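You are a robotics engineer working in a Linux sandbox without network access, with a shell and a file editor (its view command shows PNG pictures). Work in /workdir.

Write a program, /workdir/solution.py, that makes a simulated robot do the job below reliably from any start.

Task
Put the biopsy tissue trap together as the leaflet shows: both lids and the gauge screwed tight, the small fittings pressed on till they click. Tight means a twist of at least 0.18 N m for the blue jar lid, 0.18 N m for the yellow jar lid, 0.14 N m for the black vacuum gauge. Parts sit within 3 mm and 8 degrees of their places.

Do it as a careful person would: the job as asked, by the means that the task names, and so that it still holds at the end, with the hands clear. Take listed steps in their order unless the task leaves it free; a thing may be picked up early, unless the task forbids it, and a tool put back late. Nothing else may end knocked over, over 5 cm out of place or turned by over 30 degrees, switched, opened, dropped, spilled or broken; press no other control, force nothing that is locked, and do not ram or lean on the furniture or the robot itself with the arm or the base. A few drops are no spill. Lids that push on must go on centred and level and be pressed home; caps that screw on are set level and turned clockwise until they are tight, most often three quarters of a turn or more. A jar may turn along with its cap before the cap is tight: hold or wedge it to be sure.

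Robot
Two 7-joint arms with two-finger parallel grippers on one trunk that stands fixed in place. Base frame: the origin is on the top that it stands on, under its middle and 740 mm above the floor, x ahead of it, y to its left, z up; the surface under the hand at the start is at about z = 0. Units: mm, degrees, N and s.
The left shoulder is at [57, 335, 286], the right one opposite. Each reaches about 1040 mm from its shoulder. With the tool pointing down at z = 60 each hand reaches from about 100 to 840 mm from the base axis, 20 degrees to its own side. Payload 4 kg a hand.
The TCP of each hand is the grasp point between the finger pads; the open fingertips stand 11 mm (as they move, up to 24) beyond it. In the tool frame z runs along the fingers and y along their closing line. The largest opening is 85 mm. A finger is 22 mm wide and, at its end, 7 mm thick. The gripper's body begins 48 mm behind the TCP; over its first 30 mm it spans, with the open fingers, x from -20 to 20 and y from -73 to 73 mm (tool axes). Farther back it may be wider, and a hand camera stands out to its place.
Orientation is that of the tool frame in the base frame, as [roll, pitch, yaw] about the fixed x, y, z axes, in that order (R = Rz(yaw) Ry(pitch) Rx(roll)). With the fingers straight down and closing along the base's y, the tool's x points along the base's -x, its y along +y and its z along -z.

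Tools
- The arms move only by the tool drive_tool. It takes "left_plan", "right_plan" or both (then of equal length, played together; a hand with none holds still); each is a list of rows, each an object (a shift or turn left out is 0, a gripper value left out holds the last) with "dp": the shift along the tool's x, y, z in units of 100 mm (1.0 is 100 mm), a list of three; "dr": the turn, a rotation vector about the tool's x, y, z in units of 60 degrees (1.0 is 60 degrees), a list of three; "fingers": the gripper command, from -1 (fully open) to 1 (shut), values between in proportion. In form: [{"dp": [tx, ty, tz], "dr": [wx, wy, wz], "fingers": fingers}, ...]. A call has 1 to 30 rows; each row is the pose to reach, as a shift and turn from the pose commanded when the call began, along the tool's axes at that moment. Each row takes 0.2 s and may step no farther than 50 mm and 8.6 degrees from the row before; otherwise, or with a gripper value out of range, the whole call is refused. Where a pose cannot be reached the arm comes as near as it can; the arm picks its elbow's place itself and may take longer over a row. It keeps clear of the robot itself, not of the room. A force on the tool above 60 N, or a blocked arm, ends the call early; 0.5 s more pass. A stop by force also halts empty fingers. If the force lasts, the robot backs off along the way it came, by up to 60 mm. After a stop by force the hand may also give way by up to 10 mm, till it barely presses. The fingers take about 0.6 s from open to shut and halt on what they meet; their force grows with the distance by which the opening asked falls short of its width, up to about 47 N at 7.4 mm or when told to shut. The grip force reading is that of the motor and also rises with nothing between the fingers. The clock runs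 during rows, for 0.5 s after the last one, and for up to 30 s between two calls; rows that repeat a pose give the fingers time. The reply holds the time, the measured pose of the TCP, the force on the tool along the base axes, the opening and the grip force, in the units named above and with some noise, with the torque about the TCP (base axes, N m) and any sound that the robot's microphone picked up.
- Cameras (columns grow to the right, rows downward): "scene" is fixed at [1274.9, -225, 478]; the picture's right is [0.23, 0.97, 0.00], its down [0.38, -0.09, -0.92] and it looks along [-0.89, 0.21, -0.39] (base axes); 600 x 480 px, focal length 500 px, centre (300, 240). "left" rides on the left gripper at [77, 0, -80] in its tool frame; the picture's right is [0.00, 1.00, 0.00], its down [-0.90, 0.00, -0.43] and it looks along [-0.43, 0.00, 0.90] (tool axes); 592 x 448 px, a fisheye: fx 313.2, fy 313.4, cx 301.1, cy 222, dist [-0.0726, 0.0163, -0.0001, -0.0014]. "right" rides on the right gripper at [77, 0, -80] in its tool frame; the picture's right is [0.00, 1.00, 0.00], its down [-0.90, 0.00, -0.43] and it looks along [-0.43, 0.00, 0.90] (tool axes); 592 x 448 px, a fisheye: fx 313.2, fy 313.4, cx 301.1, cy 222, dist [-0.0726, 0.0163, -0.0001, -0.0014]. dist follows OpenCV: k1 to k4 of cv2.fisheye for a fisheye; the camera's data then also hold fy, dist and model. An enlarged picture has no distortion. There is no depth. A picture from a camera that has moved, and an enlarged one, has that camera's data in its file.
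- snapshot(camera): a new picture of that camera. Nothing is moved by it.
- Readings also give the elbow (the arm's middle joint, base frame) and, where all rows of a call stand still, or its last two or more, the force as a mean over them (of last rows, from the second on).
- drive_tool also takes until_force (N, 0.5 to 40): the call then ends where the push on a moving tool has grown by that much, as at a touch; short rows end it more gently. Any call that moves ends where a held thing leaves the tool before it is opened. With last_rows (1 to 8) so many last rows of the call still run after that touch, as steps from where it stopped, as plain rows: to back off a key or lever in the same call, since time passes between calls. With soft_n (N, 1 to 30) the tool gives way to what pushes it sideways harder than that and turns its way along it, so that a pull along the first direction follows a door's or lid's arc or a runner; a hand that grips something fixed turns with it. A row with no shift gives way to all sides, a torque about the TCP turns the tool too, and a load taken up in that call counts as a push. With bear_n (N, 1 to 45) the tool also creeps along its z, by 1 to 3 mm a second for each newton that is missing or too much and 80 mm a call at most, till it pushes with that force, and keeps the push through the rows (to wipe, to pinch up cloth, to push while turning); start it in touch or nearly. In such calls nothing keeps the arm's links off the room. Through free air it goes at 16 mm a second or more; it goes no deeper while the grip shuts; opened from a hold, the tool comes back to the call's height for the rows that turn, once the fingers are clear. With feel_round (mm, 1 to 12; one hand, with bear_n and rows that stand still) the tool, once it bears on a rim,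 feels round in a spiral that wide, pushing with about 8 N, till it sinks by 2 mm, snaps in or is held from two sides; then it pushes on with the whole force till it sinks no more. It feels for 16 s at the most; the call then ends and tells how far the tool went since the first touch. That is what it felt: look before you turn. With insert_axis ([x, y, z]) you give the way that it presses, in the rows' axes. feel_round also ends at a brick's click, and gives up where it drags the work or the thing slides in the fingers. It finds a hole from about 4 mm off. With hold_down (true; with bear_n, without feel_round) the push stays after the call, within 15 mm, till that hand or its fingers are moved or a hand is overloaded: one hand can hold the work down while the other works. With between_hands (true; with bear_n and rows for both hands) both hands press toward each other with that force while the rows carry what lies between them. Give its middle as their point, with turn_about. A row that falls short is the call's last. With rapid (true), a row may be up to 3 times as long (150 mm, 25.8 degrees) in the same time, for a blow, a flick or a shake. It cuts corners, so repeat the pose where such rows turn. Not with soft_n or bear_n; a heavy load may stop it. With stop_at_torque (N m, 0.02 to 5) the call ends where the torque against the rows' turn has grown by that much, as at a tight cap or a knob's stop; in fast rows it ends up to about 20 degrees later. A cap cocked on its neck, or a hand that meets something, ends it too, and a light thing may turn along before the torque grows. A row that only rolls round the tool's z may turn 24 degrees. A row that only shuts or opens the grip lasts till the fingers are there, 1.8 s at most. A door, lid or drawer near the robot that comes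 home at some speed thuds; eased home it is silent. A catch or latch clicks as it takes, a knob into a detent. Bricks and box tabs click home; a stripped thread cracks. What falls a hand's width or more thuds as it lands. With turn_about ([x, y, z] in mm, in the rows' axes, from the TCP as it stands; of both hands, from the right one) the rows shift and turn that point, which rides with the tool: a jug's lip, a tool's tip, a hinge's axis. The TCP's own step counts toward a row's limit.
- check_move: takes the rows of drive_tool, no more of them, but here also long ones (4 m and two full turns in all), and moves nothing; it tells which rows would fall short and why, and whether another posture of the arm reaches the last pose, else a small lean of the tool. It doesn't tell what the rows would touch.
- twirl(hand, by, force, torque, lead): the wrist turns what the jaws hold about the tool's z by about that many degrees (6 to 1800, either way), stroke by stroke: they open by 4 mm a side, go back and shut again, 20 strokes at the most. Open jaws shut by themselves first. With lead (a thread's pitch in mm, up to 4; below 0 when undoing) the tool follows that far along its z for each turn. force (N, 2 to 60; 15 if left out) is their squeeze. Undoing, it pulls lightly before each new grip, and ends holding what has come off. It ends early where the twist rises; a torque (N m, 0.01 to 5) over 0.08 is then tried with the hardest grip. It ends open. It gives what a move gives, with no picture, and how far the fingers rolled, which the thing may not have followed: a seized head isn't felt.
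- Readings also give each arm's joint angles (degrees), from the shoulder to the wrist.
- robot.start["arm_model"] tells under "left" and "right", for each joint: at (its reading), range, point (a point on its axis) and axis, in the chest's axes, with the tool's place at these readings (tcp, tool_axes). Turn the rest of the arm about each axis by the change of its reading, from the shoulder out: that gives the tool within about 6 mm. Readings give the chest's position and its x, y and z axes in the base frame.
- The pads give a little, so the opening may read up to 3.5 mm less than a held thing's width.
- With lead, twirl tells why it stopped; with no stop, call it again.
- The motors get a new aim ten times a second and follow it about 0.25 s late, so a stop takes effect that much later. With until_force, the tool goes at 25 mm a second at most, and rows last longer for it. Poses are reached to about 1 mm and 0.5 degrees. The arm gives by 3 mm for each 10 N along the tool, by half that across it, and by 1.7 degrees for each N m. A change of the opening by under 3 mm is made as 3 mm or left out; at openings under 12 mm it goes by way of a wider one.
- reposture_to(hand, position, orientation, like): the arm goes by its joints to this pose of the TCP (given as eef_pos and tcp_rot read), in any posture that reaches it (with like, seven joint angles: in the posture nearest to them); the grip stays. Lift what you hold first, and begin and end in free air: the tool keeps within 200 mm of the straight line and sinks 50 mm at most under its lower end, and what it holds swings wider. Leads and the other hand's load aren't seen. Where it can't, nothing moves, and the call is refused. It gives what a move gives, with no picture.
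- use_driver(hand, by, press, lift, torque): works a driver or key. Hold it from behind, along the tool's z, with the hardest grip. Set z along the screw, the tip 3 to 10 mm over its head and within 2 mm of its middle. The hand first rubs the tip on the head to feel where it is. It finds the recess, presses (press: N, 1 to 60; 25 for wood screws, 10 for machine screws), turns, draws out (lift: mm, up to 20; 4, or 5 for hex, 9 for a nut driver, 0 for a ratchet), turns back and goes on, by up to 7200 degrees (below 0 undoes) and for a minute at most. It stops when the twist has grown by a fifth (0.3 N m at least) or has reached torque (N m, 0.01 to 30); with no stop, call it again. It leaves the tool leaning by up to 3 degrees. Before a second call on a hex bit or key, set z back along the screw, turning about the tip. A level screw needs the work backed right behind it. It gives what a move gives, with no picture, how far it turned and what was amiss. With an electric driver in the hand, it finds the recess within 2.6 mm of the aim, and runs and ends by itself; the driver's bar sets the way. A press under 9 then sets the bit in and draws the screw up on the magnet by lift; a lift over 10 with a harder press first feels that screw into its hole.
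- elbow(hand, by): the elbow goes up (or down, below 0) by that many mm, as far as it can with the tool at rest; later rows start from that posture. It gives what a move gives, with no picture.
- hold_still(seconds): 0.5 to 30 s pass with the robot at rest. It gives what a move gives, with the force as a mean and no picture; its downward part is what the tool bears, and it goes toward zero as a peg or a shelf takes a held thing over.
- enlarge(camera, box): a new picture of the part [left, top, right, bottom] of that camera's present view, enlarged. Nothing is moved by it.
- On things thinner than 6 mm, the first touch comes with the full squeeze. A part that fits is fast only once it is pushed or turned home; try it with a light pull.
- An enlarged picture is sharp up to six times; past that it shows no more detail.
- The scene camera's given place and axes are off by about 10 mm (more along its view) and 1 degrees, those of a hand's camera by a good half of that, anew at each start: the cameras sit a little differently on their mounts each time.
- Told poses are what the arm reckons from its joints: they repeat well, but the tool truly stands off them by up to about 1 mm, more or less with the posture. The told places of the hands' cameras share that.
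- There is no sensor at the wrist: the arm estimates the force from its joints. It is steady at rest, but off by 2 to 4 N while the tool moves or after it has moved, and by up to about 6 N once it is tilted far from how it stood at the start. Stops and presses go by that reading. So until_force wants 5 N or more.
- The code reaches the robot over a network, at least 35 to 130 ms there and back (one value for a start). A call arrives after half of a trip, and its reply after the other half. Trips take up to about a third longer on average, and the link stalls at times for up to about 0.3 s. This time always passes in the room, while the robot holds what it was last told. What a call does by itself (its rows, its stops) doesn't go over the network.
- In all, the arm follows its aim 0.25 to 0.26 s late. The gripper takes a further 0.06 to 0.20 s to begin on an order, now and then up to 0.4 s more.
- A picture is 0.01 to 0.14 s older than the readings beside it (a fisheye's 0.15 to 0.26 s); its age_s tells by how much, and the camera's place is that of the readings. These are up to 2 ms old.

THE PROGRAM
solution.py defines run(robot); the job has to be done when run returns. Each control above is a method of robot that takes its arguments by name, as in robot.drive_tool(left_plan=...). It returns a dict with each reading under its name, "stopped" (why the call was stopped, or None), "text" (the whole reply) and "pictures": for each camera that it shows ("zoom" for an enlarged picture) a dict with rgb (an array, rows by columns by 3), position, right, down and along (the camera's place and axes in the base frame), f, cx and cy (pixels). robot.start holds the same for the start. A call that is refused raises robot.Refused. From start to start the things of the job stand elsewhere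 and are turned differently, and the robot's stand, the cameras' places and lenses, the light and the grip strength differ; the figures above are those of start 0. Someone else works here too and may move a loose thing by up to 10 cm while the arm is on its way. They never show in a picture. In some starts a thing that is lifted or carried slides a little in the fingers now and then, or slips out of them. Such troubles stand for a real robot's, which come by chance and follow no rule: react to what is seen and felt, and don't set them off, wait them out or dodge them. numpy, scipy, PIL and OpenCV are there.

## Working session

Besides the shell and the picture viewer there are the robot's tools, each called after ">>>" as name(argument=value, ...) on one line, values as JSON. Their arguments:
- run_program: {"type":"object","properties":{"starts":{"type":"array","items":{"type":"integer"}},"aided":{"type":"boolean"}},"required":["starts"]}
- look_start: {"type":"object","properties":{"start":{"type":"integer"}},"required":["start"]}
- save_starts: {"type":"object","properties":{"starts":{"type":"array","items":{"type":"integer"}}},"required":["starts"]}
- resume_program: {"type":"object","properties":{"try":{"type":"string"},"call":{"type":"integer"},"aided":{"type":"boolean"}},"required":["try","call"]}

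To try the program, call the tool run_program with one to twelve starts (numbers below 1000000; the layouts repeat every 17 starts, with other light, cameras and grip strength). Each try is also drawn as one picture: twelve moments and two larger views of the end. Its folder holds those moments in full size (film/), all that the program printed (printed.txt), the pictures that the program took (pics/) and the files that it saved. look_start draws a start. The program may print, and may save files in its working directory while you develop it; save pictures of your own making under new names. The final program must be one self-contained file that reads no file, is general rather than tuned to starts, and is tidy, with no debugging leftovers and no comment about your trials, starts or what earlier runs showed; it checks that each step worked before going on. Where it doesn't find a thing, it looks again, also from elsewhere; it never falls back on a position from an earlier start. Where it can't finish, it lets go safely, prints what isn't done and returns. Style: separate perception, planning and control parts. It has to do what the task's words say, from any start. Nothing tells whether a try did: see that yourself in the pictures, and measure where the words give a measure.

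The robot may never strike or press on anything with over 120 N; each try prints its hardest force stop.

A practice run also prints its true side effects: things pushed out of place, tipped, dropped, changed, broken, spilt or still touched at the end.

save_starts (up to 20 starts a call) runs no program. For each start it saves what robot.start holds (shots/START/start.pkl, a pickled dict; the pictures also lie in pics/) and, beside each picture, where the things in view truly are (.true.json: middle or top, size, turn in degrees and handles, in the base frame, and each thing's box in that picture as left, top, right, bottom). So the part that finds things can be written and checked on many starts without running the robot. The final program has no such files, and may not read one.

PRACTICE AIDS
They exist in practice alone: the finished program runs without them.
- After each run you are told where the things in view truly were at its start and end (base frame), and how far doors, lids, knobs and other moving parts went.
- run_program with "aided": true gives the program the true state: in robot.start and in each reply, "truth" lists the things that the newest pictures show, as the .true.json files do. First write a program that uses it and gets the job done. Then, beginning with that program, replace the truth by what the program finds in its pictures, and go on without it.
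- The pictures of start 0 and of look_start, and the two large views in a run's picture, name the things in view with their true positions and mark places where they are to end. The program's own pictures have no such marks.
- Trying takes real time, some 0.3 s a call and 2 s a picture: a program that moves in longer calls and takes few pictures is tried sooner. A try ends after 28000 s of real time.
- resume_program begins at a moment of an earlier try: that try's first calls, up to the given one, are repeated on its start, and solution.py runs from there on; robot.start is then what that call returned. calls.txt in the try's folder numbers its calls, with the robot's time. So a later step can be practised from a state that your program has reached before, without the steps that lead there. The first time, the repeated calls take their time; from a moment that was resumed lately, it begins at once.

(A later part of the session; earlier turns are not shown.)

```bash
cd /workdir && cat src/d_planning.py
```

```text
# ======================================================================================
# Planning
# ======================================================================================

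UPPER_ARM, FOREARM, HAND = 420.8, 314.3, 309.5
CAMERA_AT = np.array([77.0, 0.0, -80.0])
LEFT, RIGHT = 1, -1
OPEN = 85.0
CAP_PLAY = 12.0  # how much wider than a cap the fingers open between two strokes


def shoulder(side):
    return SHOULDER * [1, side, 1]


def tool_pose(point, yaw, pitch=0.0, roll=0.0):
    """The tool pointing down with its camera toward `yaw`; a positive pitch lifts the camera."""
    return Pose(turn(z=yaw) @ np.diag([1.0, -1, -1]) @ turn(y=pitch) @ turn(x=roll), point)


def station(side, x, y):
    """The pose from which a hand's camera looks down on a place; y counts toward its own side."""
    axes = tool_pose((0, 0, 0), 0, 10)
    return axes.shifted(np.array([x, side * y, 470.0]) - axes @ CAMERA_AT)


def yaw_and_lean(pose):
    """Splits the tool's orientation into a yaw and a following lean about a level axis."""
    axis = np.cross(UP, -pose.axis)
    lean = unit(axis) * np.degrees(np.arctan2(norm(axis), -pose.axis[2]))
    return bearing((turn(*-lean) @ pose.R)[:, 0]), lean


def fingertips(opening):
    """How far the fingertips stand beyond the TCP."""
    return np.sqrt(57.15 ** 2 - (opening / 2 - 5.5) ** 2) - 32.9


def finger_blocks(opening):
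    half, tip = opening / 2, fingertips(opening)
    return [block for side in (-1, 1) for block in (
        Block((-12, 12), (side * (half - 0.5), side * (half + 15)), (tip - 38, tip + 1)),
        Block((-20, 20), (side * half, side * (half + 33)), (tip - 60, tip - 37)))]


def hand_spheres(opening):
    """Spheres (x, y, z, radius) in the tool's frame that make up the hand, and its fingers."""
    half, tip = opening / 2, fingertips(opening)
    fingers = [(9, half + 2, tip - 2, 2), (9, half + 5, tip - 2, 2), (3, half + 3.5, tip - 3.5, 3.5),
               (7.5, half + 4.5, tip - 7, 4), (9.5, half + 4, tip - 15, 2), (9.5, half + 4, tip - 27, 2)]
    fingers += [(4.5, half + 7, tip - back, 7.2) for back in (13, 22, 31)]
    links = [(6, half + 10, tip - 42, 9), (6, half + 25, tip - 51, 9), (12, half + 4, tip - 48, 8),
             (12, half / 2 + 7, -62, 9), (0, max(half + 28, 46), -56, 13), (0, 56, -76, 17),
             (0, 22, -82, 26)]
    body = [(0, 0, -112, 42), (0, 0, -145, 46), (0, 0, -185, 47), (0, 0, -225, 47),
            (0, 0, -265, 48), (0, 0, -HAND, 55), (82, 0, -92, 22), (55, 0, -110, 15),
            (-47, 0, -83, 18), (-47, 0, -104, 18), (62, 26, -146, 29), (62, -26, -146, 29)]
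    mirrors = lattice([-1, 1], [-1, 1], [1], [1])[:, None]
    return (np.vstack([np.unique((links * mirrors).reshape(-1, 4), axis=0), body]),
            (fingers * mirrors).reshape(-1, 4))


def posture(side, pose):
    """The joint angles that reach a pose with the elbow up, and the elbow's place."""
    reach = pose.p - HAND * pose.axis - shoulder(side)
    cosine = (reach @ reach - UPPER_ARM ** 2 - FOREARM ** 2) / (2 * UPPER_ARM * FOREARM)
    bend = np.arccos(np.clip(cosine, -1, 1))
    lift = (np.arctan2(norm(reach[:2]), reach[2])
            - np.arctan2(FOREARM * np.sin(bend), UPPER_ARM + FOREARM * np.cos(bend)))
    swing, (lift, bend) = turn(z=bearing(reach)), np.degrees([lift, bend])
    wrist = (swing @ turn(y=lift + bend)).T @ pose.R @ np.diag([-1.0, -1, 1])
    joints = [-side * bearing(reach), lift, 0.0, bend, side * bearing(wrist[:, 2]),
              np.degrees(np.arccos(np.clip(wrist[2, 2], -1, 1))), side * bearing(wrist[2] * [-1, 1, 1])]
    return np.array(joints), shoulder(side) + UPPER_ARM * (swing @ turn(y=lift))[:, 2]


def strain(side, pose):
    """Zero for a comfortable pose, more near the joints' ends, infinite beyond reach."""
    _, _, _, bend, twist, flex, roll = np.abs(posture(side, pose)[0])
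    excess = np.array([(40 - bend) / 20, (bend - 125) / 17, (twist - 80) / 60, (35 - flex) / 23,
                       (flex - 100) / 13, (roll - 100) / 45])
    return np.inf if excess.max() > 1 else 6 * np.sum(np.maximum(excess, 0) ** 2)


@dataclass
class Option:
    """A pose that one hand could take, with its opening and what speaks against it."""

    side: int
    pose: Pose
    opening: float
    cost: float = 0.0
    then: Pose = None   # the pose that the part in the fingers is to be left in
    width: float = 0.0  # of what the fingers shut on


class Planner:
    """Chooses poses and routes that keep a hand, and what it holds, off the known things."""

    ROOMY = 22.0

    def __init__(self, scene, without=(), load=None):
        self.scene, self.tree = scene, cKDTree(scene.points(without), balanced_tree=False)
        load = np.zeros((0, 3)) if load is None else load[::max(1, len(load) // 70)]
        self.load = np.c_[load, np.zeros(len(load))]

    def clearance(self, side, poses, opening, grazing=False):
        """Per pose, the smallest gap; when `grazing`, the fingers may come near the table."""
        body, fingers = hand_spheres(opening)
        spheres = np.vstack([body, fingers, self.load])
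        radii = np.r_[np.full(4, 50.0), spheres[:, 3]]
        centres = np.array([np.vstack([
            np.linspace(posture(side, pose)[1], pose.p - HAND * pose.axis, 6)[1:-1],
            pose @ spheres[:, :3]]) for pose in poses])
        gaps = np.empty(centres.shape[:2])
        for group in (radii < 10, radii >= 10):
            gaps[:, group] = self.tree.query(
                centres[:, group], distance_upper_bound=radii[group].max() + self.ROOMY)[0]
        counted = slice(4 + len(body) if grazing else None)
        gaps[:, counted] = np.minimum(gaps[:, counted], centres[:, counted, 2] - TRAY_FLOOR)
        return np.minimum((gaps - radii).min(1), self.ROOMY)

    def choose(self, options, least=2.5, approach=(), accept=lambda option: True):
        """The best option that is in reach and clear, as are its poses `approach` farther back."""
        ranked = [(option.cost + strain(option.side, option.pose), option) for option in options]
        best, best_cost = None, np.inf
        for cost, option in sorted(ranked, key=lambda entry: entry[0]):
            if cost + 45 / self.ROOMY >= best_cost:
                break
            poses = [option.pose] + [backed(option.pose, way) for way in approach]
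            gap = self.clearance(option.side, poses, option.opening, grazing=True).min()
            if (gap >= least and cost + 45 / gap < best_cost
                    and strain(option.side, poses[-1]) < np.inf and accept(option)):
                best, best_cost = option, cost + 45 / gap
        return best

    def route(self, side, start, goal, opening):
        """Poses from start to goal that pass low over whatever is in the way."""
        best = self._over_things(side, arc(side, start, goal), opening)
        if best[0] < 0.7:
            inner = min(start.p, goal.p, key=lambda point: norm(point[:2]))
            hub = inner + 130 * heading(np.clip(bearing(inner), -45, 45))
            stops = [start, Pose(start.R, hub), Pose(goal.R, hub), goal]
            path = [pose for a, b in zip(stops, stops[1:]) for pose in arc(side, a, b)]
            best = max(best, self._over_things(side, path, opening), key=lambda entry: entry[0])
        return best[1]

    def _over_things(self, side, path, opening):
        """Lifts a path where needed; gives the share of the wanted gap that it keeps, and it."""
        steps = [norm(b.p - a.p) + norm(turn_of(a.R.T @ b.R)) for a, b in zip(path, path[1:])]
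        way = np.r_[0, np.cumsum(steps)]
        first, last = np.maximum(self.clearance(side, [path[0], path[-1]], opening), 4) - 0.5
        wanted = np.minimum(np.minimum(first + 0.3 * way, last + 0.3 * (way[-1] - way)),
                            self.ROOMY - 0.5)
        lifts = np.zeros(len(path))
        for k, pose in enumerate(path[1:-1], 1):
            widest = -np.inf
            for lift in np.arange(0, 400 - pose.p[2], 12):
                if lift and posture(side, pose.raised(lift))[0][3] < 15:
                    break
                gap = self.clearance(side, [pose.raised(lift)], opening)[0]
                if gap > widest + 1 or gap >= wanted[k]:
                    widest, lifts[k] = gap, lift
                if gap >= wanted[k]:
                    break
        heights = np.array([pose.p[2] for pose in path]) + lifts
        slope = np.maximum(np.abs(way - way[:, None]) - 30, 0)
        heights = (heights - 0.9 * slope).max(1)
        lifted = [pose.raised(height - pose.p[2]) for pose, height in zip(path, heights)]
        kept = (self.clearance(side, lifted, opening) / wanted).min()
        return kept, [lifted[0]] + lifted + [lifted[-1], path[-1]]

    def viewpoint(self, side, point, yaw, opening, distance=190.0, slant=6.0, spread_by=180):
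        """A pose, with about that yaw, from which the hand's camera looks at a point."""
        options = []
        for twist, farther, off, pitch in lattice(np.arange(-spread_by, spread_by + 1, 20),
                                                  [0, 50, 120], [slant, slant + 17], [0, -15, 15]):
            axes = tool_pose((0, 0, 0), yaw + twist, pitch)
            aim = CAMERA_AT + (distance + farther) * turn(y=-off)[:, 2]
            cost = abs(twist) / 25 + farther / 25 + (off - slant) / 8 + abs(pitch) / 6
            options.append(Option(side, axes.shifted(point - axes @ aim), opening, cost))
        screens = self.scene.screens() + [(block, Pose()) for block in TRUNK_SCREENS]
        probes = point + lattice([-12, 12], [-12, 12], [0])

        def in_sight(option):
            eye = option.pose @ CAMERA_AT
            return not any(solid.blocks(pose.inverse @ probes, pose.inverse @ eye).any()
                           for solid, pose in screens)

        best = self.choose(options, 12, accept=in_sight)
        return best and best.pose

    def free_places(self, near, room=42.0):
        """Places on the table or a tray with room around them, the nearest first."""
        cells = ~Plan.grown(~self.scene.table, room + 20)
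        places = Plan.cells.reshape(*Plan.size, 2)[::6, ::6][cells[::6, ::6]]
        places = np.c_[places, [self.scene.floor(place) for place in places]]
        places = places[self.tree.query(places + 8 * UP)[0] > room]
        places = places[Plan.at(self.scene.open_cells(), places)]
        return places[np.argsort(norm(places - near))]


def backed(pose, way):
    """The pose that the tool comes from: back along its axis and, if it leans, higher."""
    return pose.shifted(way * unit(UP - pose.axis))


def arc(side, start, goal):
    """Poses from start to goal on a curve about the shoulder, never across the wrist's end."""
    def polar(pose):
        radial = pose.p - shoulder(side)
        yaw, lean = yaw_and_lean(pose)
        return np.r_[bearing(radial), norm(radial[:2]), pose.p[2], wrap(yaw - bearing(radial)), lean]

    first, last = polar(start), polar(goal)
    change = np.abs(last - first)
    count = int(np.ceil(max(norm(goal.p - start.p) / 25, (change[3] + norm(change[4:])) / 12, 1)))
    poses = []
    for swing, radius, height, twist, *lean in np.linspace(first, last, count + 1):
        point = shoulder(side) * [1, 1, 0] + radius * heading(swing) + height * UP
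        poses.append(tool_pose(point, swing + twist).turned(turn(*lean), point))
    return poses


def gripping(point, axes, width, overhang):
    """The tool, turned as `axes`, with its fingertips `overhang` beyond a point between them."""
    return Pose(axes.R, point + (overhang - fingertips(width)) * axes.axis)


def above(pose, openings, point, normal):
    """The pose, moved along a plane's normal just so far that the fingertips clear the plane."""
    corners = pose @ np.vstack([lattice([-11, 11], [-half - 7, half + 7], [fingertips(2 * half)])
                                for half in np.divide(openings, 2)])
    return pose.shifted(max(0.0, 1.6 - ((corners - point) @ normal).min()) * normal)


def openings(width):
    """Openings with which to come at something, each with its cost."""
    return [(min(width + 20, OPEN), 0.0), (width + 13, 1.5), (width + 8, 5.0)]


def grips(tool, width, cost, then=None):
    """The options of either hand to take something in that pose."""
    return [Option(side, tool, opening, cost + extra, then, width)
            for side in (LEFT, RIGHT) for opening, extra in openings(width)]


def upright_grips(part, pose):
    """Ways to take a standing part from above."""
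    if part.round:
        for yaw, pitch in lattice(np.arange(0, 360, 10), [0, -10, 10, -20, 20]):
            axes = tool_pose(pose.p, yaw, pitch)
            tool = gripping(pose @ (0, 0, part.tips + 5), axes, part.width, 5)
            yield from grips(above(tool, [part.width], pose.p, UP), part.width, abs(pitch) / 1.5)
        return
    leans = [0, -10, 10, -20, 20, -30, 30]
    for flip, along, pitch, roll in lattice([-90, 90], [0, -14, 14], leans, leans):
        axes = tool_pose(pose.p, flip, pitch, roll)
        tool = gripping(np.array([0, along, part.waist]), axes, part.width, part.waist - part.tips)
        yield from grips(pose @ tool, part.width, abs(along) / 3 + np.hypot(pitch, roll) / 3)


def righting_grips(part, pose, floor):
    """Ways to take a toppled part and turn it as near upright as one move can.

    The hand slants toward the part's top, so that it slants the other way afterwards.
    """
    angle = pose.tilt - min(rest.tilt for rest in part.rests if pose.tilt - rest.tilt < 105)
    for toward in range(0, 360, 20) if abs(pose.axis[2]) > 0.98 else [bearing(pose.axis)]:
        righted = pose.turned(turn(*angle * heading(toward - 90)), pose.p)
        for slant, flipped, along in lattice(np.arange(max(angle - 58, 0), 59, 3), [0, 1], [0, 4]):
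            axes = tool_pose(pose.p, toward + 180 * flipped, slant if flipped else -slant)
            tool = gripping(pose @ (0, 0, part.waist + along), axes, part.width, 7)
            tool = above(tool, [part.width], floor * UP, UP)
            if righted.tilt < 20:
                tool = above(tool, [part.width], pose.p, pose.axis)
            yield from grips(tool, part.width, max(slant, angle - slant) / 8 + along / 2, righted)


def freeing_grips(part, pose, floor):
    """Ways to lift a toppled part out of a tight spot as it lies: across it, or by its ends."""
    toward, length = bearing(pose.axis), part.shape.height
    across = [(flip, pitch, roll, pose @ (0, 0, part.waist + along), part.width, abs(along) / 2)
              for flip, pitch, roll, along in lattice(
                  [0, 180], np.arange(-24, 37, 12), [0, -7, 7, -14, 14], [0, 4, -5, -10])]
    by_ends = [(flip, pitch, 0, pose @ (0, 0, length / 2) + aside * heading(toward + 90), length,
                4 + abs(aside) / 2)
               for flip, pitch, aside in lattice([-90, 90], np.arange(-24, 37, 12), [0, -5, 5])]
    if length > 50 or abs(pose.axis[2]) > 0.2:
        by_ends = []
    for flip, pitch, roll, point, width, cost in across + by_ends:
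        tool = gripping(point, tool_pose(point, toward + flip, pitch, roll), width, 7)
        for option in grips(tool, width, cost + abs(pitch) / 6 + abs(roll) / 2, pose):
            option.pose = above(tool, [width, option.opening], floor * UP, UP)
            if option.pose.p[2] - tool.p[2] < 5:
                yield option


def hover_height(part, pose, tool):
    """How far the tool has to back off for its fingertips to be well above a part."""
    lowest = min((tool @ (side, 0, fingertips(part.width)))[2] for side in (-11, 11))
    rise = (pose @ part.shape.points)[:, 2].max() + 14 - lowest
    return max(rise / unit(UP - tool.axis)[2], 25.0)


def coaxial(part):
    """The names of the things right under a part on the trap, which the fingers come close to."""
    stacked = [name for name, other in PARTS.items() if other.seat[:2] == part.seat[:2]]
    return ["stand", *stacked, *part.carriers]


def plan_pick(scene, part, side_at_work):
    """How to take a loose part so that it can then be mounted, or else be put down better."""
    pose = scene.loose[part.name]
    floor, planner = scene.floor(pose @ part.core), Planner(scene, [part.name])
    if pose.tilt < 20:
        kinds = [list(upright_grips(part, pose))]
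    else:
        kinds = [list(righting_grips(part, pose, floor)), list(freeing_grips(part, pose, floor))]

    def useful(option):
        held = option.pose.inverse @ pose
        if option.then is None:
            return plan_seat(scene, part, option.side, held) is not None
        return plan_put_down(scene, part, option.side, held, option.then) is not None

    for options in kinds:
        for option in options:
            option.cost += option.side != side_at_work
    for least in (3.0, 0.2):
        for options in kinds:
            best = planner.choose(options, least, approach=(12, 28, 50), accept=useful)
            if best:
                return best
    raise Trouble(f"there is no way to take the {part.name}")


def plan_put_down(scene, part, side, held, rest):
    """How to set a held part down, tilted as `rest` is, in a free place not far from there."""
    def next_grip(pose):
        axes = tool_pose(pose.p, bearing(pose.axis), -40 * (pose.tilt > 20))
        return gripping(pose @ part.core, axes, part.width, 0)

    def handy(option):
        tool = next_grip(option.then)
        return option.then.tilt < 20 or (strain(side, tool) < 3 and planner.clearance(
            side, [tool], option.opening, grazing=True)[0] > 8)

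    planner, tried = Planner(scene, [part.name]), []
    opening = min(np.ptp((held @ part.shape.points)[:, 1]) + 16, OPEN)
    near = 0.7 * rest.p + 0.3 * (shoulder(side) + 430 * heading(-15 * side))
    for place in planner.free_places(near):
        if len(tried) < 30 and all(norm(place - other) > 70 for other in tried):
            tried.append(place)
            poses = [set_down(part, pose, place) for pose in spun(rest, place, range(0, 360, 20))]
            options = [Option(side, pose @ held.inverse, opening, 0.0, pose)
                       for pose in poses]
            options = [option for option in options if strain(side, option.pose) < 4]
            best = planner.choose(options, approach=(20, 50), accept=handy)
            if best:
                return best
    return None


def plan_seat(scene, part, side, held):
    """How to hold a part where it is let go of on the trap; None if there is no way."""
    poses = [scene.stand @ Pose(turn(z=spin), (*part.seat[:2], part.lowest))
             for spin in (range(0, 360, 10) if part.round else (90, 270))]
    options = [Option(side, pose @ held.inverse, opening, cost, pose)
               for pose in poses for opening, cost in openings(part.width)]
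    return Planner(scene, coaxial(part)).choose(options, approach=(20, 45))


def plan_lookout(scene, part, held, option):
    """A pose a little short of an option, from which the camera sees past the held part."""
    load, lift = held @ part.shape.points, part.entry - part.lowest
    planner = Planner(scene, load=load)
    mouth = option.then.raised(lift) @ part.shape.points[part.shape.points[:, 2] < 1.5][::5]
    in_the_way = np.vstack([load, hand_spheres(part.width)[1][:, :3]])
    best = []
    for rise, back, aside in lattice([28, 42, 60, 85], [0, 15, 30, 45, 60], [0, -25, 25]):
        tool = option.pose.raised(lift + rise).shifted(option.pose.R @ [-back, aside, 0] * [1, 1, 0])
        rays = unit(tool.inverse @ mouth - CAMERA_AT)
        hidden = (norm(np.cross((in_the_way - CAMERA_AT)[:, None], rays)).min(0) < 3).mean()
        tight = max(10 - planner.clearance(option.side, [tool], part.width)[0], 0)
        best.append((rise + back + 1.5 * abs(aside) + 150 * hidden + 40 * tight, tool))
    return min(best, key=lambda entry: entry[0])[1]


def plan_stroke(scene, part, side):
    """The yaw at which a hand best starts to turn a cap, and how far it can turn it at once."""
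    point = scene.stand @ part.seat + (part.tips + fingertips(part.width) - 4) * UP
    yaws = bearing(point - shoulder(side)) + np.arange(135, -136, -5)
    poses = [tool_pose(point, yaw) for yaw in yaws]
    gaps = Planner(scene, coaxial(part)).clearance(side, poses, part.width + CAP_PLAY, grazing=True)
    free = (gaps > 3.5) & np.isfinite([strain(side, pose) for pose in poses])
    edges = np.flatnonzero(np.diff(np.r_[False, free, False])).reshape(-1, 2)
    first, after = max(edges, key=lambda run: run[1] - run[0], default=(0, 1))
    return yaws[first], yaws[first] - yaws[after - 1]


def plan_push(scene, part, side, top, yaw):
    """The pose, with about that yaw, in which the shut fingertips touch the top of a fitting."""
    options = [Option(side, tool_pose(top + fingertips(0) * UP, yaw + twist), 0, abs(twist) / 60)
               for twist in range(-180, 180, 10)]
    best = Planner(scene, coaxial(part)).choose(options, approach=(20, 45))
    if best is None:
        raise Trouble(f"there is no room to press the {part.name}")
    return best.pose


def set_down(part, pose, place):
    """The part, turned as in that pose, resting with its core over a place."""
    lowest = (pose @ part.shape.points)[:, 2].min()
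    return pose.shifted(place - np.r_[(pose @ part.core)[:2], lowest])
```

```bash
cd /workdir && cat src/e_control.py
```

```text
# ======================================================================================
# Control
# ======================================================================================

class Slipped(Trouble):
    """The held part has left the fingers."""


class Link:
    """The connection to the robot: its latest readings and the sounds heard so far."""

    def __init__(self, robot):
        self.robot, self.readings, self.sounds = robot, dict(robot.start), []

    def call(self, tool, **arguments):
        try:
            reply = getattr(self.robot, tool)(**arguments)
        except self.robot.Refused as refusal:
            raise Trouble(f"{tool} was refused: {refusal}") from refusal
        self.readings.update(reply)
        self.sounds += [line for line in reply["text"].splitlines() if line.startswith("heard")]
        return reply

    def clicked_since(self, mark):
        return any("snap" in sound or "click" in sound for sound in self.sounds[mark:])


class Arm:
    """One arm with its gripper and its camera."""

    def __init__(self, link, name, side):
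        self.link, self.name, self.side = link, name, side
        self.camera = Camera()
        self.lens = Picture(link.robot.start["pictures"][name], Camera())
        self.lens_at = self.pose.inverse @ self.lens.told
        self.aim = self.pose  # the pose that the arm was last told to take
        self.part, self.held = None, None  # what it holds, and its pose in the tool's frame
        self.width = 0.0  # the opening at its last grip

    def reading(self, key):
        return self.link.readings[f"{self.name}_{key}"]

    @property
    def pose(self):
        angles = Rotation.from_euler("xyz", self.reading("tcp_rot"), degrees=True)
        return Pose(angles.as_matrix(), self.reading("eef_pos"))

    @property
    def opening(self):
        return float(np.clip(self.reading("opening"), 0, OPEN))

    @property
    def yaw(self):
        return yaw_and_lean(self.pose)[0]

    @property
    def load(self):
        """The points of what it holds, in the tool's frame."""
        return self.part and self.held @ self.part.shape.points

    def _drive(self, rows, **options):
        """Plays rows; gives why they ended early, or None."""
        stop = self.link.call("drive_tool", **{f"{self.name}_plan": rows}, **options)["stopped"]
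        if self.part and ("left the tool" in (stop or "") or self.opening < self.width - 6):
            self.aim = self.pose
            raise Slipped(f"the {self.part.name} slipped out of the fingers")
        return stop

    def _row(self, pose):
        step = self.aim.inverse @ pose
        return {"dp": (step.p / 100).tolist(), "dr": (turn_of(step.R) / 60).tolist()}

    def follow(self, poses, stride=40.0, opening=None, **options):
        """Moves through poses in rows at most a stride long; gives why it stopped, or None."""
        dense = []
        for start, end in zip([self.aim] + poses, poses):
            change = turn_of(start.R.T @ end.R)
            count = int(np.ceil(max(norm(end.p - start.p) / stride, norm(change) / 7.5, 1e-9)))
            dense += [Pose(start.R @ turn(*share * change), start.p + share * (end.p - start.p))
                      for share in np.arange(1, count + 1) / count]
        for first in range(0, len(dense), 30):
            chunk = dense[first:first + 30]
            rows = [self._row(pose) for pose in chunk]
            if opening is not None:
                rows[0]["fingers"] = 1 - 2 * opening / OPEN
            stop, reached = self._drive(rows, **options), self.pose
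            miss, twist = reached.p - chunk[-1].p, turn_of(reached.R @ chunk[-1].R.T)
            # The aim is not reported; while the arm runs free it is pulled toward the readings.
            self.aim = reached if stop or norm(miss) > 3 else Pose(
                turn(*0.35 * twist) @ chunk[-1].R, chunk[-1].p + 0.35 * miss)
            if stop:
                return stop
        return None

    def move(self, poses, stride=40.0, opening=None):
        """Moves through free air and comes to rest."""
        stop = self.follow(poses + poses[-1:], stride, opening)
        if stop:
            raise Trouble(f"the {self.name} hand was stopped on its way: {stop}")
        if norm(self.pose.p - poses[-1].p) > 5:
            raise Trouble(f"the {self.name} hand fell short of its goal")

    def centre(self, pose, within=0.35):
        """Comes down onto a pose, again if need be, till the hand is right over it."""
        for _ in range(4):
            self.move([pose])
            if norm((self.pose.p - pose.p)[:2]) < within:
                return
            self.move([pose.raised(3)])
        self.move([pose])

    def feel(self, pose, force=6.0, stride=3.0):
        """Moves slowly toward a pose; True if it meets something first."""
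        return self.follow([pose], stride, until_force=force) is not None

    def set_fingers(self, opening):
        self._drive([{"fingers": 1 - 2 * float(opening) / OPEN}] * 2)

    def grip(self, part, width):
        self.set_fingers(0)
        self.width = self.opening
        if not width - 5 < self.opening < width + 2.5:
            raise Trouble(f"the fingers shut to {self.opening:.0f} mm on the {part.name}")

    def release(self, opening):
        self.part = self.held = None
        self.set_fingers(opening)

    def bear(self, force, rows=4, more=0.0):
        """Pushes along the tool with a force that is `more` above the last one."""
        # Pushing makes the arm creep away from its shoulder; this leans it back.
        inward = self.pose.R.T @ unit((shoulder(self.side) - self.pose.p) * [1, 1, 0])
        self._drive([{"dp": (inward * 0.06 * more / 100).tolist()}] * rows, bear_n=force)
        self.aim = self.pose

    def feel_round(self, force, radius):
        """Pushes straight down and feels round for the hole or the pin under the held part."""
        self._drive([{}] * 3, bear_n=force, feel_round=radius,
                    insert_axis=(self.pose.R.T @ -UP).tolist())
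        self.bear(2)

    def roll(self, angle, stride, **options):
        """Turns the tool about its axis; gives how far it went and whether it was stopped."""
        before, count = self.reading("joint angles")[6], int(np.ceil(abs(angle) / stride))
        rows = [{"dr": [0, 0, float(angle * k / count / 60)]} for k in range(1, count + 1)]
        start = self.pose
        stop = self._drive(rows, **options)
        self.aim = self.pose
        went = turn_of(start.R.T @ self.pose.R)[2]
        guess = np.sign(angle) * abs(self.reading("joint angles")[6] - before)
        return guess + wrap(went - guess), stop is not None

    def lift_elbow(self):
        """Brings the elbow back up if it has sunk."""
        if self.reading("elbow")[2] < posture(self.side, self.pose)[1][2] - 25:
            self.link.call("elbow", hand=self.name, by=400)

    def reposture(self, pose):
        angles = Rotation.from_matrix(pose.R).as_euler("xyz", degrees=True)
        self.link.call("reposture_to", hand=self.name, position=pose.p.tolist(),
                       orientation=angles.tolist(), like=posture(self.side, pose)[0].tolist())
        self.aim = self.pose

    def _picture(self, data, screens):
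        own = [(block, self.pose) for block in finger_blocks(self.opening)]
        return Picture(data, self.camera, own + list(screens))

    def snapshot(self, screens=()):
        data = self.link.call("snapshot", camera=self.name)["pictures"][self.name]
        return self._picture(data, screens)

    def enlarge(self, box, screens=()):
        box = [float(edge) for edge in box]
        data = self.link.call("enlarge", camera=self.name, box=box)["pictures"]["zoom"]
        return self._picture(data, screens)

    def panorama(self, screens=()):
        """A picture, and the two halves of its free part enlarged."""
        halves = [self.enlarge([left, 30, left + 230, 260], screens) for left in (70, 300)]
        return [self.snapshot(screens)] + halves

    def zoom(self, points, margin, screens=()):
        """An enlarged picture of some points and a margin around them."""
        local = (self.pose @ self.lens_at @ self.camera.mount).inverse @ points
        pixels, size = self.lens.pixels(local), np.array(self.lens.rgb.shape[1::-1])
        half = np.ptp(pixels, axis=0).max() / 2 + margin * self.lens.focal[0] / norm(local).mean()
        half = np.clip(half, 40, 0.4 * size.min())
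        middle = np.clip((pixels.min(0) + pixels.max(0)) / 2, half, size - half)
        return self.enlarge(np.r_[middle - half, middle + half], screens)
```

```bash
cd /workdir && cat src/f_job.py
```

```text
# ======================================================================================
# The job
# ======================================================================================

ATTEMPTS = 7
STATIONS = [(420, 400), (740, 200), (580, 150), (390, 150), (200, 170)]  # of the left camera
MORE_STATIONS = [(660, 330), (680, 50), (480, 260), (300, 300), (300, 60)]
# Bright colours are read first, so that the plain and the clear parts have few places left.
READING_ORDER = sorted(PARTS.values(), key=lambda part: (
    not part.colour, part.colour == "grey", part.name not in ("float cage", "vacuum gauge"),
    -part.shape.radius))


class Job:
    """Mounts the parts one after the other, with one hand at work and the other one parked."""

    def __init__(self, robot):
        self.link, self.scene = Link(robot), Scene()
        self.arms = {LEFT: Arm(self.link, "left", LEFT), RIGHT: Arm(self.link, "right", RIGHT)}
        self.arm = self.arms[LEFT]  # the one at work
        self.last_seen = {}         # name: where a part that has gone missing was last

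    # ---------------------------------------------------------------- moving about

    def planner(self):
        return Planner(self.scene, load=self.arm.load)

    def travel(self, goal, opening=None):
        arm = self.arm
        widest = max(arm.opening, opening or 0)
        arm.move(self.planner().route(arm.side, arm.aim, goal, widest), opening=opening)
        arm.lift_elbow()

    def park(self):
        self.travel(station(self.arm.side, *STATIONS[0]))

    def use(self, side):
        if side != self.arm.side:
            self.park()
            self.arm = self.arms[side]

    def view(self, point, yaw=None, opening=None, **options):
        """Takes the working hand's camera to where it looks at a point."""
        yaw = self.arm.yaw if yaw is None else yaw
        pose = self.planner().viewpoint(self.arm.side, point, yaw, opening or self.arm.opening,
                                        **options)
        if pose is None:
            raise Trouble(f"the {self.arm.name} hand has no view of {np.round(point)}")
        self.travel(pose, opening)

    def take_stations(self):
        for arm in self.arms.values():
            arm.move([arm.aim.raised(380 - arm.aim.p[2])])
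        for side, arm in self.arms.items():
            arm.reposture(station(side, *STATIONS[0]))

    # ---------------------------------------------------------------- getting an overview

    def overview(self, stations):
        """Pictures of the whole table, by the side of the hand that took them."""
        views = {}
        for side in (self.arm.side, -self.arm.side):
            self.use(side)
            views[side] = []
            for x, y in stations:
                self.travel(station(side, x, y), OPEN)
                views[side] += self.arm.panorama(self.scene.screens())
        return views

    def survey(self):
        """Finds the stand, trains both cameras on it, and then finds all the rest."""
        views = {LEFT: [], RIGHT: []}
        for stations in (STATIONS, MORE_STATIONS):
            for side, pictures in self.overview(stations).items():
                views[side] += pictures
                self.arms[side].camera.balance(sharp(views[side]))
            score, stand = max((find_stand(sharp(pictures)) for pictures in views.values()),
                               key=lambda result: result[0])
            if score > SURE:
                break
        else:
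            raise Trouble("the stand was not found")
        self.scene.stand, pictures = stand, views[LEFT] + views[RIGHT]
        for side, arm in self.arms.items():
            calibrate(arm.camera, sharp(views[side]), stand, 0.01)
        self.scene.read_furniture(pictures)
        for side in (self.arm.side, -self.arm.side):
            self.use(side)
            self.train_camera(sharp(views[side]))
        self.scene.read_furniture(pictures)
        for part in READING_ORDER:
            self.scene.read_part(part, sharp(pictures))
        if len(self.scene.loose) < len(PARTS):
            self.search_table(MORE_STATIONS)

    def train_camera(self, pictures):
        """Looks at the stand from several sides to learn how the camera sits on its hand."""
        middle = self.scene.stand @ (0, 0, 15)
        ahead = bearing(middle - shoulder(self.arm.side))
        for twist, distance in ((110, 240), (55, 330), (0, 240), (-55, 330), (-110, 240)):
            self.view(middle, ahead + twist, distance=distance, slant=14, spread_by=40)
            pictures.append(self.arm.zoom(self.scene.stand @ STAND.points, 25, self.scene.screens()))
        self.scene.stand = calibrate(self.arm.camera, pictures, self.scene.stand, 20)

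    def search_table(self, stations):
        """Looks all over the table for the parts whose place is not known."""
        pictures = sharp(sum(self.overview(stations).values(), []))
        for part in READING_ORDER:
            if part.name not in self.scene.loose and part.name not in self.scene.mounted:
                self.scene.read_part(part, pictures)

    def search(self, part):
        """Looks for a missing part around its last place and, failing that, all over."""
        near = self.last_seen.get(part.name)
        if near is not None:
            pictures = []
            for twist in (50, -50):
                ahead = bearing(near - shoulder(self.arm.side))
                self.view(near * [1, 1, 0], ahead + twist, OPEN, distance=370, slant=14)
                pictures += sharp(self.arm.panorama(self.scene.screens()))
            self.scene.read_part(part, pictures, near)
        for stations in (STATIONS, MORE_STATIONS):
            if part.name not in self.scene.loose:
                self.search_table(stations)
        if part.name not in self.scene.loose:
            raise Trouble(f"the {part.name} was not found")

    # ---------------------------------------------------------------- fetching a part

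    def missing(self, part, near):
        """Notes that a part is not where it was thought to be; gives the trouble to raise."""
        self.scene.loose.pop(part.name, None)
        self.scene.mounted.pop(part.name, None)
        self.last_seen[part.name] = near
        return Trouble(f"the {part.name} is not in its place")

    def look_at(self, part, anew):
        """Corrects a loose part's pose from where the hand is; `anew` tries all of its rests."""
        pose = self.scene.loose[part.name]
        picture = self.arm.zoom(pose @ part.shape.points, 22, self.scene.screens())
        if not self.scene.check_part(part, picture, anew):
            raise self.missing(part, pose.p)

    def fetch(self, part):
        """Takes a part upright into a hand; one that has toppled is stood up first."""
        for _ in range(4):
            if part.name not in self.scene.loose:
                self.search(part)
            grip = plan_pick(self.scene, part, self.arm.side)
            self.use(grip.side)
            self.view(self.scene.loose[part.name] @ part.core, yaw_and_lean(grip.pose)[0],
                      grip.opening)
            self.look_at(part, anew=True)
            self.scene.check_around(self.scene.loose[part.name].p,
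                                    self.arm.snapshot(self.scene.screens()))
            grip = plan_pick(self.scene, part, self.arm.side)
            self.use(grip.side)
            self.take(part, grip)
            if grip.then is None:
                return
            self.put_down(grip.then)
        raise Trouble(f"the {part.name} does not stay upright")

    def take(self, part, grip):
        arm, before = self.arm, self.scene.loose[part.name]
        rise = hover_height(part, before, grip.pose)
        self.travel(backed(grip.pose, rise), grip.opening)
        self.look_at(part, anew=False)
        pose = self.scene.loose[part.name]
        tool = grip.pose.shifted((pose @ part.core) - (before @ part.core))
        arm.move([backed(tool, rise)])
        if arm.feel(tool, 10, 5.0):
            raise Trouble(f"the fingers met something on their way to the {part.name}")
        arm.centre(tool, 0.8)
        arm.grip(part, grip.width)
        held = arm.pose.inverse @ pose
        arm.part, arm.held = part, held.shifted((held @ part.core) * [0, -1, 0])
        del self.scene.loose[part.name]
        self.last_seen[part.name] = pose.p
        arm.move([arm.aim.raised(25)], 12)

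    def put_down(self, rest):
        """Sets the held part down in a free place, tilted as in `rest`."""
        arm, part = self.arm, self.arm.part
        option = plan_put_down(self.scene, part, arm.side, arm.held, rest)
        if option is None:
            raise Trouble(f"there is no room to put the {part.name} down")
        self.travel(option.pose.raised(30))
        self.measure_hold(arm.zoom(arm.pose @ arm.load, 12))
        tool = option.then @ arm.held.inverse
        arm.move([tool.raised(5)], 12)
        arm.feel(tool.raised(-1.5), 6, 2.0)
        self.scene.loose[part.name] = option.then
        arm.release(option.opening)
        arm.move([backed(arm.aim, hover_height(part, option.then, tool))], 15)

    # ---------------------------------------------------------------- mounting it

    def measure_hold(self, picture):
        """Corrects the pose of the held part in the hand, and screens it off in the picture."""
        arm = self.arm
        score, pose = find_held(arm.part, arm.pose, arm.held, picture)
        if score > LIKELY:
            arm.held = arm.pose.inverse @ pose
        picture.screens.append((arm.part.shape, arm.pose @ arm.held))

    def locate_trap(self, pictures):
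        """Corrects the pose of the stand; if it has been moved, it is looked for."""
        if self.scene.check_stand(pictures):
            return
        self.view(self.scene.stand.p, distance=370, slant=14)
        self.scene.check_stand([self.arm.snapshot(self.scene.screens())], reach=120)
        raise Trouble("the stand is not in its place")

    def mount(self, part):
        """Sets the held part onto its place and lets go of it."""
        arm = self.arm
        option = plan_seat(self.scene, part, arm.side, arm.held)
        if option is None:
            self.put_down(Pose(p=arm.pose.p))
            raise Trouble(f"the {part.name} can't be mounted from this grip")
        spin = (self.scene.stand.inverse @ option.then).R
        for attempt in range(3):
            self.travel(plan_lookout(self.scene, part, arm.held, option))
            mouth = self.scene.stand @ (*part.seat[:2], part.entry)
            close = arm.zoom(np.vstack([arm.pose @ arm.load, mouth]), 30, self.scene.screens())
            wide = arm.snapshot(self.scene.screens())
            self.measure_hold(close)
            wide.screens.append(close.screens[-1])
            self.locate_trap([close, wide])
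            seat = self.scene.seat_for(part, spin, close)
            if self.insert(part, seat, feel_round=attempt > 0):
                self.scene.mounted[part.name] = self.scene.stand.inverse @ seat.raised(part.travel)
                arm.release(option.opening)
                arm.move([arm.aim.raised(hover_height(part, option.then, option.pose))], 20)
                return
        self.put_down(Pose(p=arm.pose.p))
        raise Trouble(f"the {part.name} did not go onto its place")

    def insert(self, part, seat, feel_round):
        """Lowers the held part toward its seat; True if it has gone past the rim or pin."""
        arm = self.arm

        def tool(height):
            return seat.raised(height - part.seat[2]) @ arm.held.inverse

        def height():
            return (arm.pose @ arm.held).p[2] - seat.p[2] + part.seat[2]

        self.travel(tool(part.entry + 14))
        arm.centre(tool(part.entry + 3))
        engaged = max(part.entry - 3, part.lowest + 3.5)
        arm.feel(tool(part.lowest - 1.5), 7)
        if height() > engaged and feel_round:
            arm.feel_round(10, 4)
        if height() > engaged:
            arm.move([arm.aim.raised(part.entry + 8 - height())], 10)
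            return False
        if height() > part.lowest + 2.5:
            arm.feel(arm.aim.raised(part.lowest - height()), 12)
        return True

    def inspect(self, part, travel=0.0):
        """Looks whether a part sits in its place, at most `travel` above it; gives its pose."""
        pose = self.scene.stand @ self.scene.mounted[part.name]
        self.view(pose @ (0, 0, part.shape.height), distance=170)
        close = self.arm.zoom(pose @ part.shape.points, 35, self.scene.screens())
        self.locate_trap([close, self.arm.snapshot(self.scene.screens())])
        score, pose = self.scene.find_mounted(part, close)
        if score < LIKELY:
            raise self.missing(part, self.scene.stand @ part.seat)
        miss = self.scene.stand.inverse @ pose.p - part.seat
        if norm(miss[:2]) > 4.5 or miss[2] > travel + 4.2 or pose.tilt > 8:
            del self.scene.mounted[part.name]
            self.scene.loose[part.name] = pose
            raise Trouble(f"the {part.name} sits askew")
        level = self.scene.mounted[part.name]
        self.scene.mounted[part.name] = Pose(level.R, np.r_[np.add(part.seat, miss)[:2], level.p[2]])
        return self.scene.stand @ self.scene.mounted[part.name]

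    # ---------------------------------------------------------------- fastening it

    def press_home(self, part, pose, mark):
        """Pushes a fitting with the shut fingertips till it has clicked since that mark."""
        if self.link.clicked_since(mark):
            return
        arm, top = self.arm, pose @ (0, 0, part.shape.height)
        tool = plan_push(self.scene, part, arm.side, top, arm.yaw)
        self.travel(tool.raised(25), 0)
        arm.centre(tool.raised(5), 0.6)
        if not arm.feel(tool.raised(-5), 6, 2.0):
            raise self.missing(part, top)
        for force in (15, 25, 35, 45):
            if not self.link.clicked_since(mark):
                arm.bear(force, more=10)
        if not self.link.clicked_since(mark):
            arm.feel(arm.aim.raised(-8), 11, 1.0)
        arm.follow([arm.aim.raised(45)], 15)
        if not self.link.clicked_since(mark):
            raise Trouble(f"the {part.name} has not clicked")

    def stroke(self, part, start, angle, push, stride, **options):
        """Grips a cap, turns it clockwise under a push, lets go and turns the hand back."""
        arm = self.arm
        arm.move([start])
        arm.grip(part, part.width)
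        arm.bear(push, 5)
        went, stopped = arm.roll(angle, stride, bear_n=push, **options)
        arm.bear(2)
        arm.release(part.width + CAP_PLAY)
        arm.roll(-went, 22)
        return went, stopped

    def screw_tight(self, part, pose):
        """Turns a lid or the gauge to the end of its thread."""
        arm, opening, whole = self.arm, part.width + CAP_PLAY, 360 * part.turns
        sunk = ((self.scene.stand @ part.seat) - pose.p) * UP
        point = pose @ (0, 0, part.tips + fingertips(part.width)) + sunk
        (first, reach), turned = plan_stroke(self.scene, part, arm.side), 0.0
        if reach < 25:
            raise Trouble(f"there is no room to turn the {part.name}")

        def start():
            return tool_pose(point, first).raised(part.travel * max(1 - turned / whole, 0))

        self.travel(start().raised(part.shape.height + 8), opening)
        arm.move([start()], 12)
        if part.carriers:
            # The jar would turn along; bearing down on the lid wedges it against the stand.
            while turned < whole - 5:
                turned += self.stroke(part, start(), min(reach, whole - turned), 24, 15)[0]
            for _ in range(3):
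                self.stroke(part, start(), min(reach, 45), 42, 8)
        else:
            stalls = 0
            while stalls < 2:
                if turned > 1.6 * whole:
                    raise Trouble(f"the {part.name} does not get tight")
                free = whole - 50 - turned
                angle, stride = (free, 9) if free > 20 and not stalls else (80, 3)
                went, stopped = self.stroke(part, start(), min(reach, angle), 10, stride,
                                            stop_at_torque=0.4)
                turned, stalls = turned + went, (stalls + 1) * (stopped and went < 12)
        arm.move([arm.aim.raised(part.shape.height + 10)], 15)
        self.scene.mounted[part.name] = self.scene.mounted[part.name].shifted(sunk)

    # ---------------------------------------------------------------- the whole job

    def complete(self, part):
        """Mounts and fastens a part, trying again after trouble; True if that has worked."""
        mark = len(self.link.sounds)
        for _ in range(ATTEMPTS):
            try:
                if part.name not in self.scene.mounted:
                    if self.arm.part is None:
                        self.fetch(part)
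                    mark = len(self.link.sounds)
                    self.mount(part)
                if part.joint == "screw":
                    self.use(max((self.arm.side, -self.arm.side), key=lambda side: min(
                        plan_stroke(self.scene, part, side)[1], 80)))
                pose = self.inspect(part, part.travel)
                if part.joint == "press":
                    self.press_home(part, pose, mark)
                if part.joint == "screw":
                    self.screw_tight(part, pose)
                    self.inspect(part)
                return True
            except Trouble as trouble:
                print(f"Trying again: {trouble}.")
                self.recover(trouble)
        return False

    def recover(self, trouble):
        """Brings the working hand back into free air after trouble."""
        arm = self.arm
        if isinstance(trouble, Slipped):
            self.missing(arm.part, (arm.pose @ arm.held).p)
            arm.part = arm.held = None
        if arm.part is None and arm.reading("finger_force") > 10 and arm.opening > 3:
            arm.release(min(arm.opening + 12, OPEN))
        arm.aim = arm.pose
        if arm.pose.p[2] < 200:
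            arm.follow([backed(arm.aim, 40), backed(arm.aim, 40).raised(160 - arm.pose.p[2])], 20)

    def run(self):
        """Does the job; gives the names of the parts that are left undone."""
        undone = list(PARTS)
        try:
            self.take_stations()
            self.survey()
            for part in PARTS.values():
                if not self.complete(part):
                    break
                undone.remove(part.name)
            if self.arm.part:
                self.put_down(Pose(p=self.arm.pose.p))
            self.park()
        except Trouble as trouble:
            print(f"Giving up: {trouble}.")
        return undone


def run(robot):
    undone = Job(robot).run()
    print(f"Not done: {', '.join(undone)}." if undone else "The trap is put together.")
```

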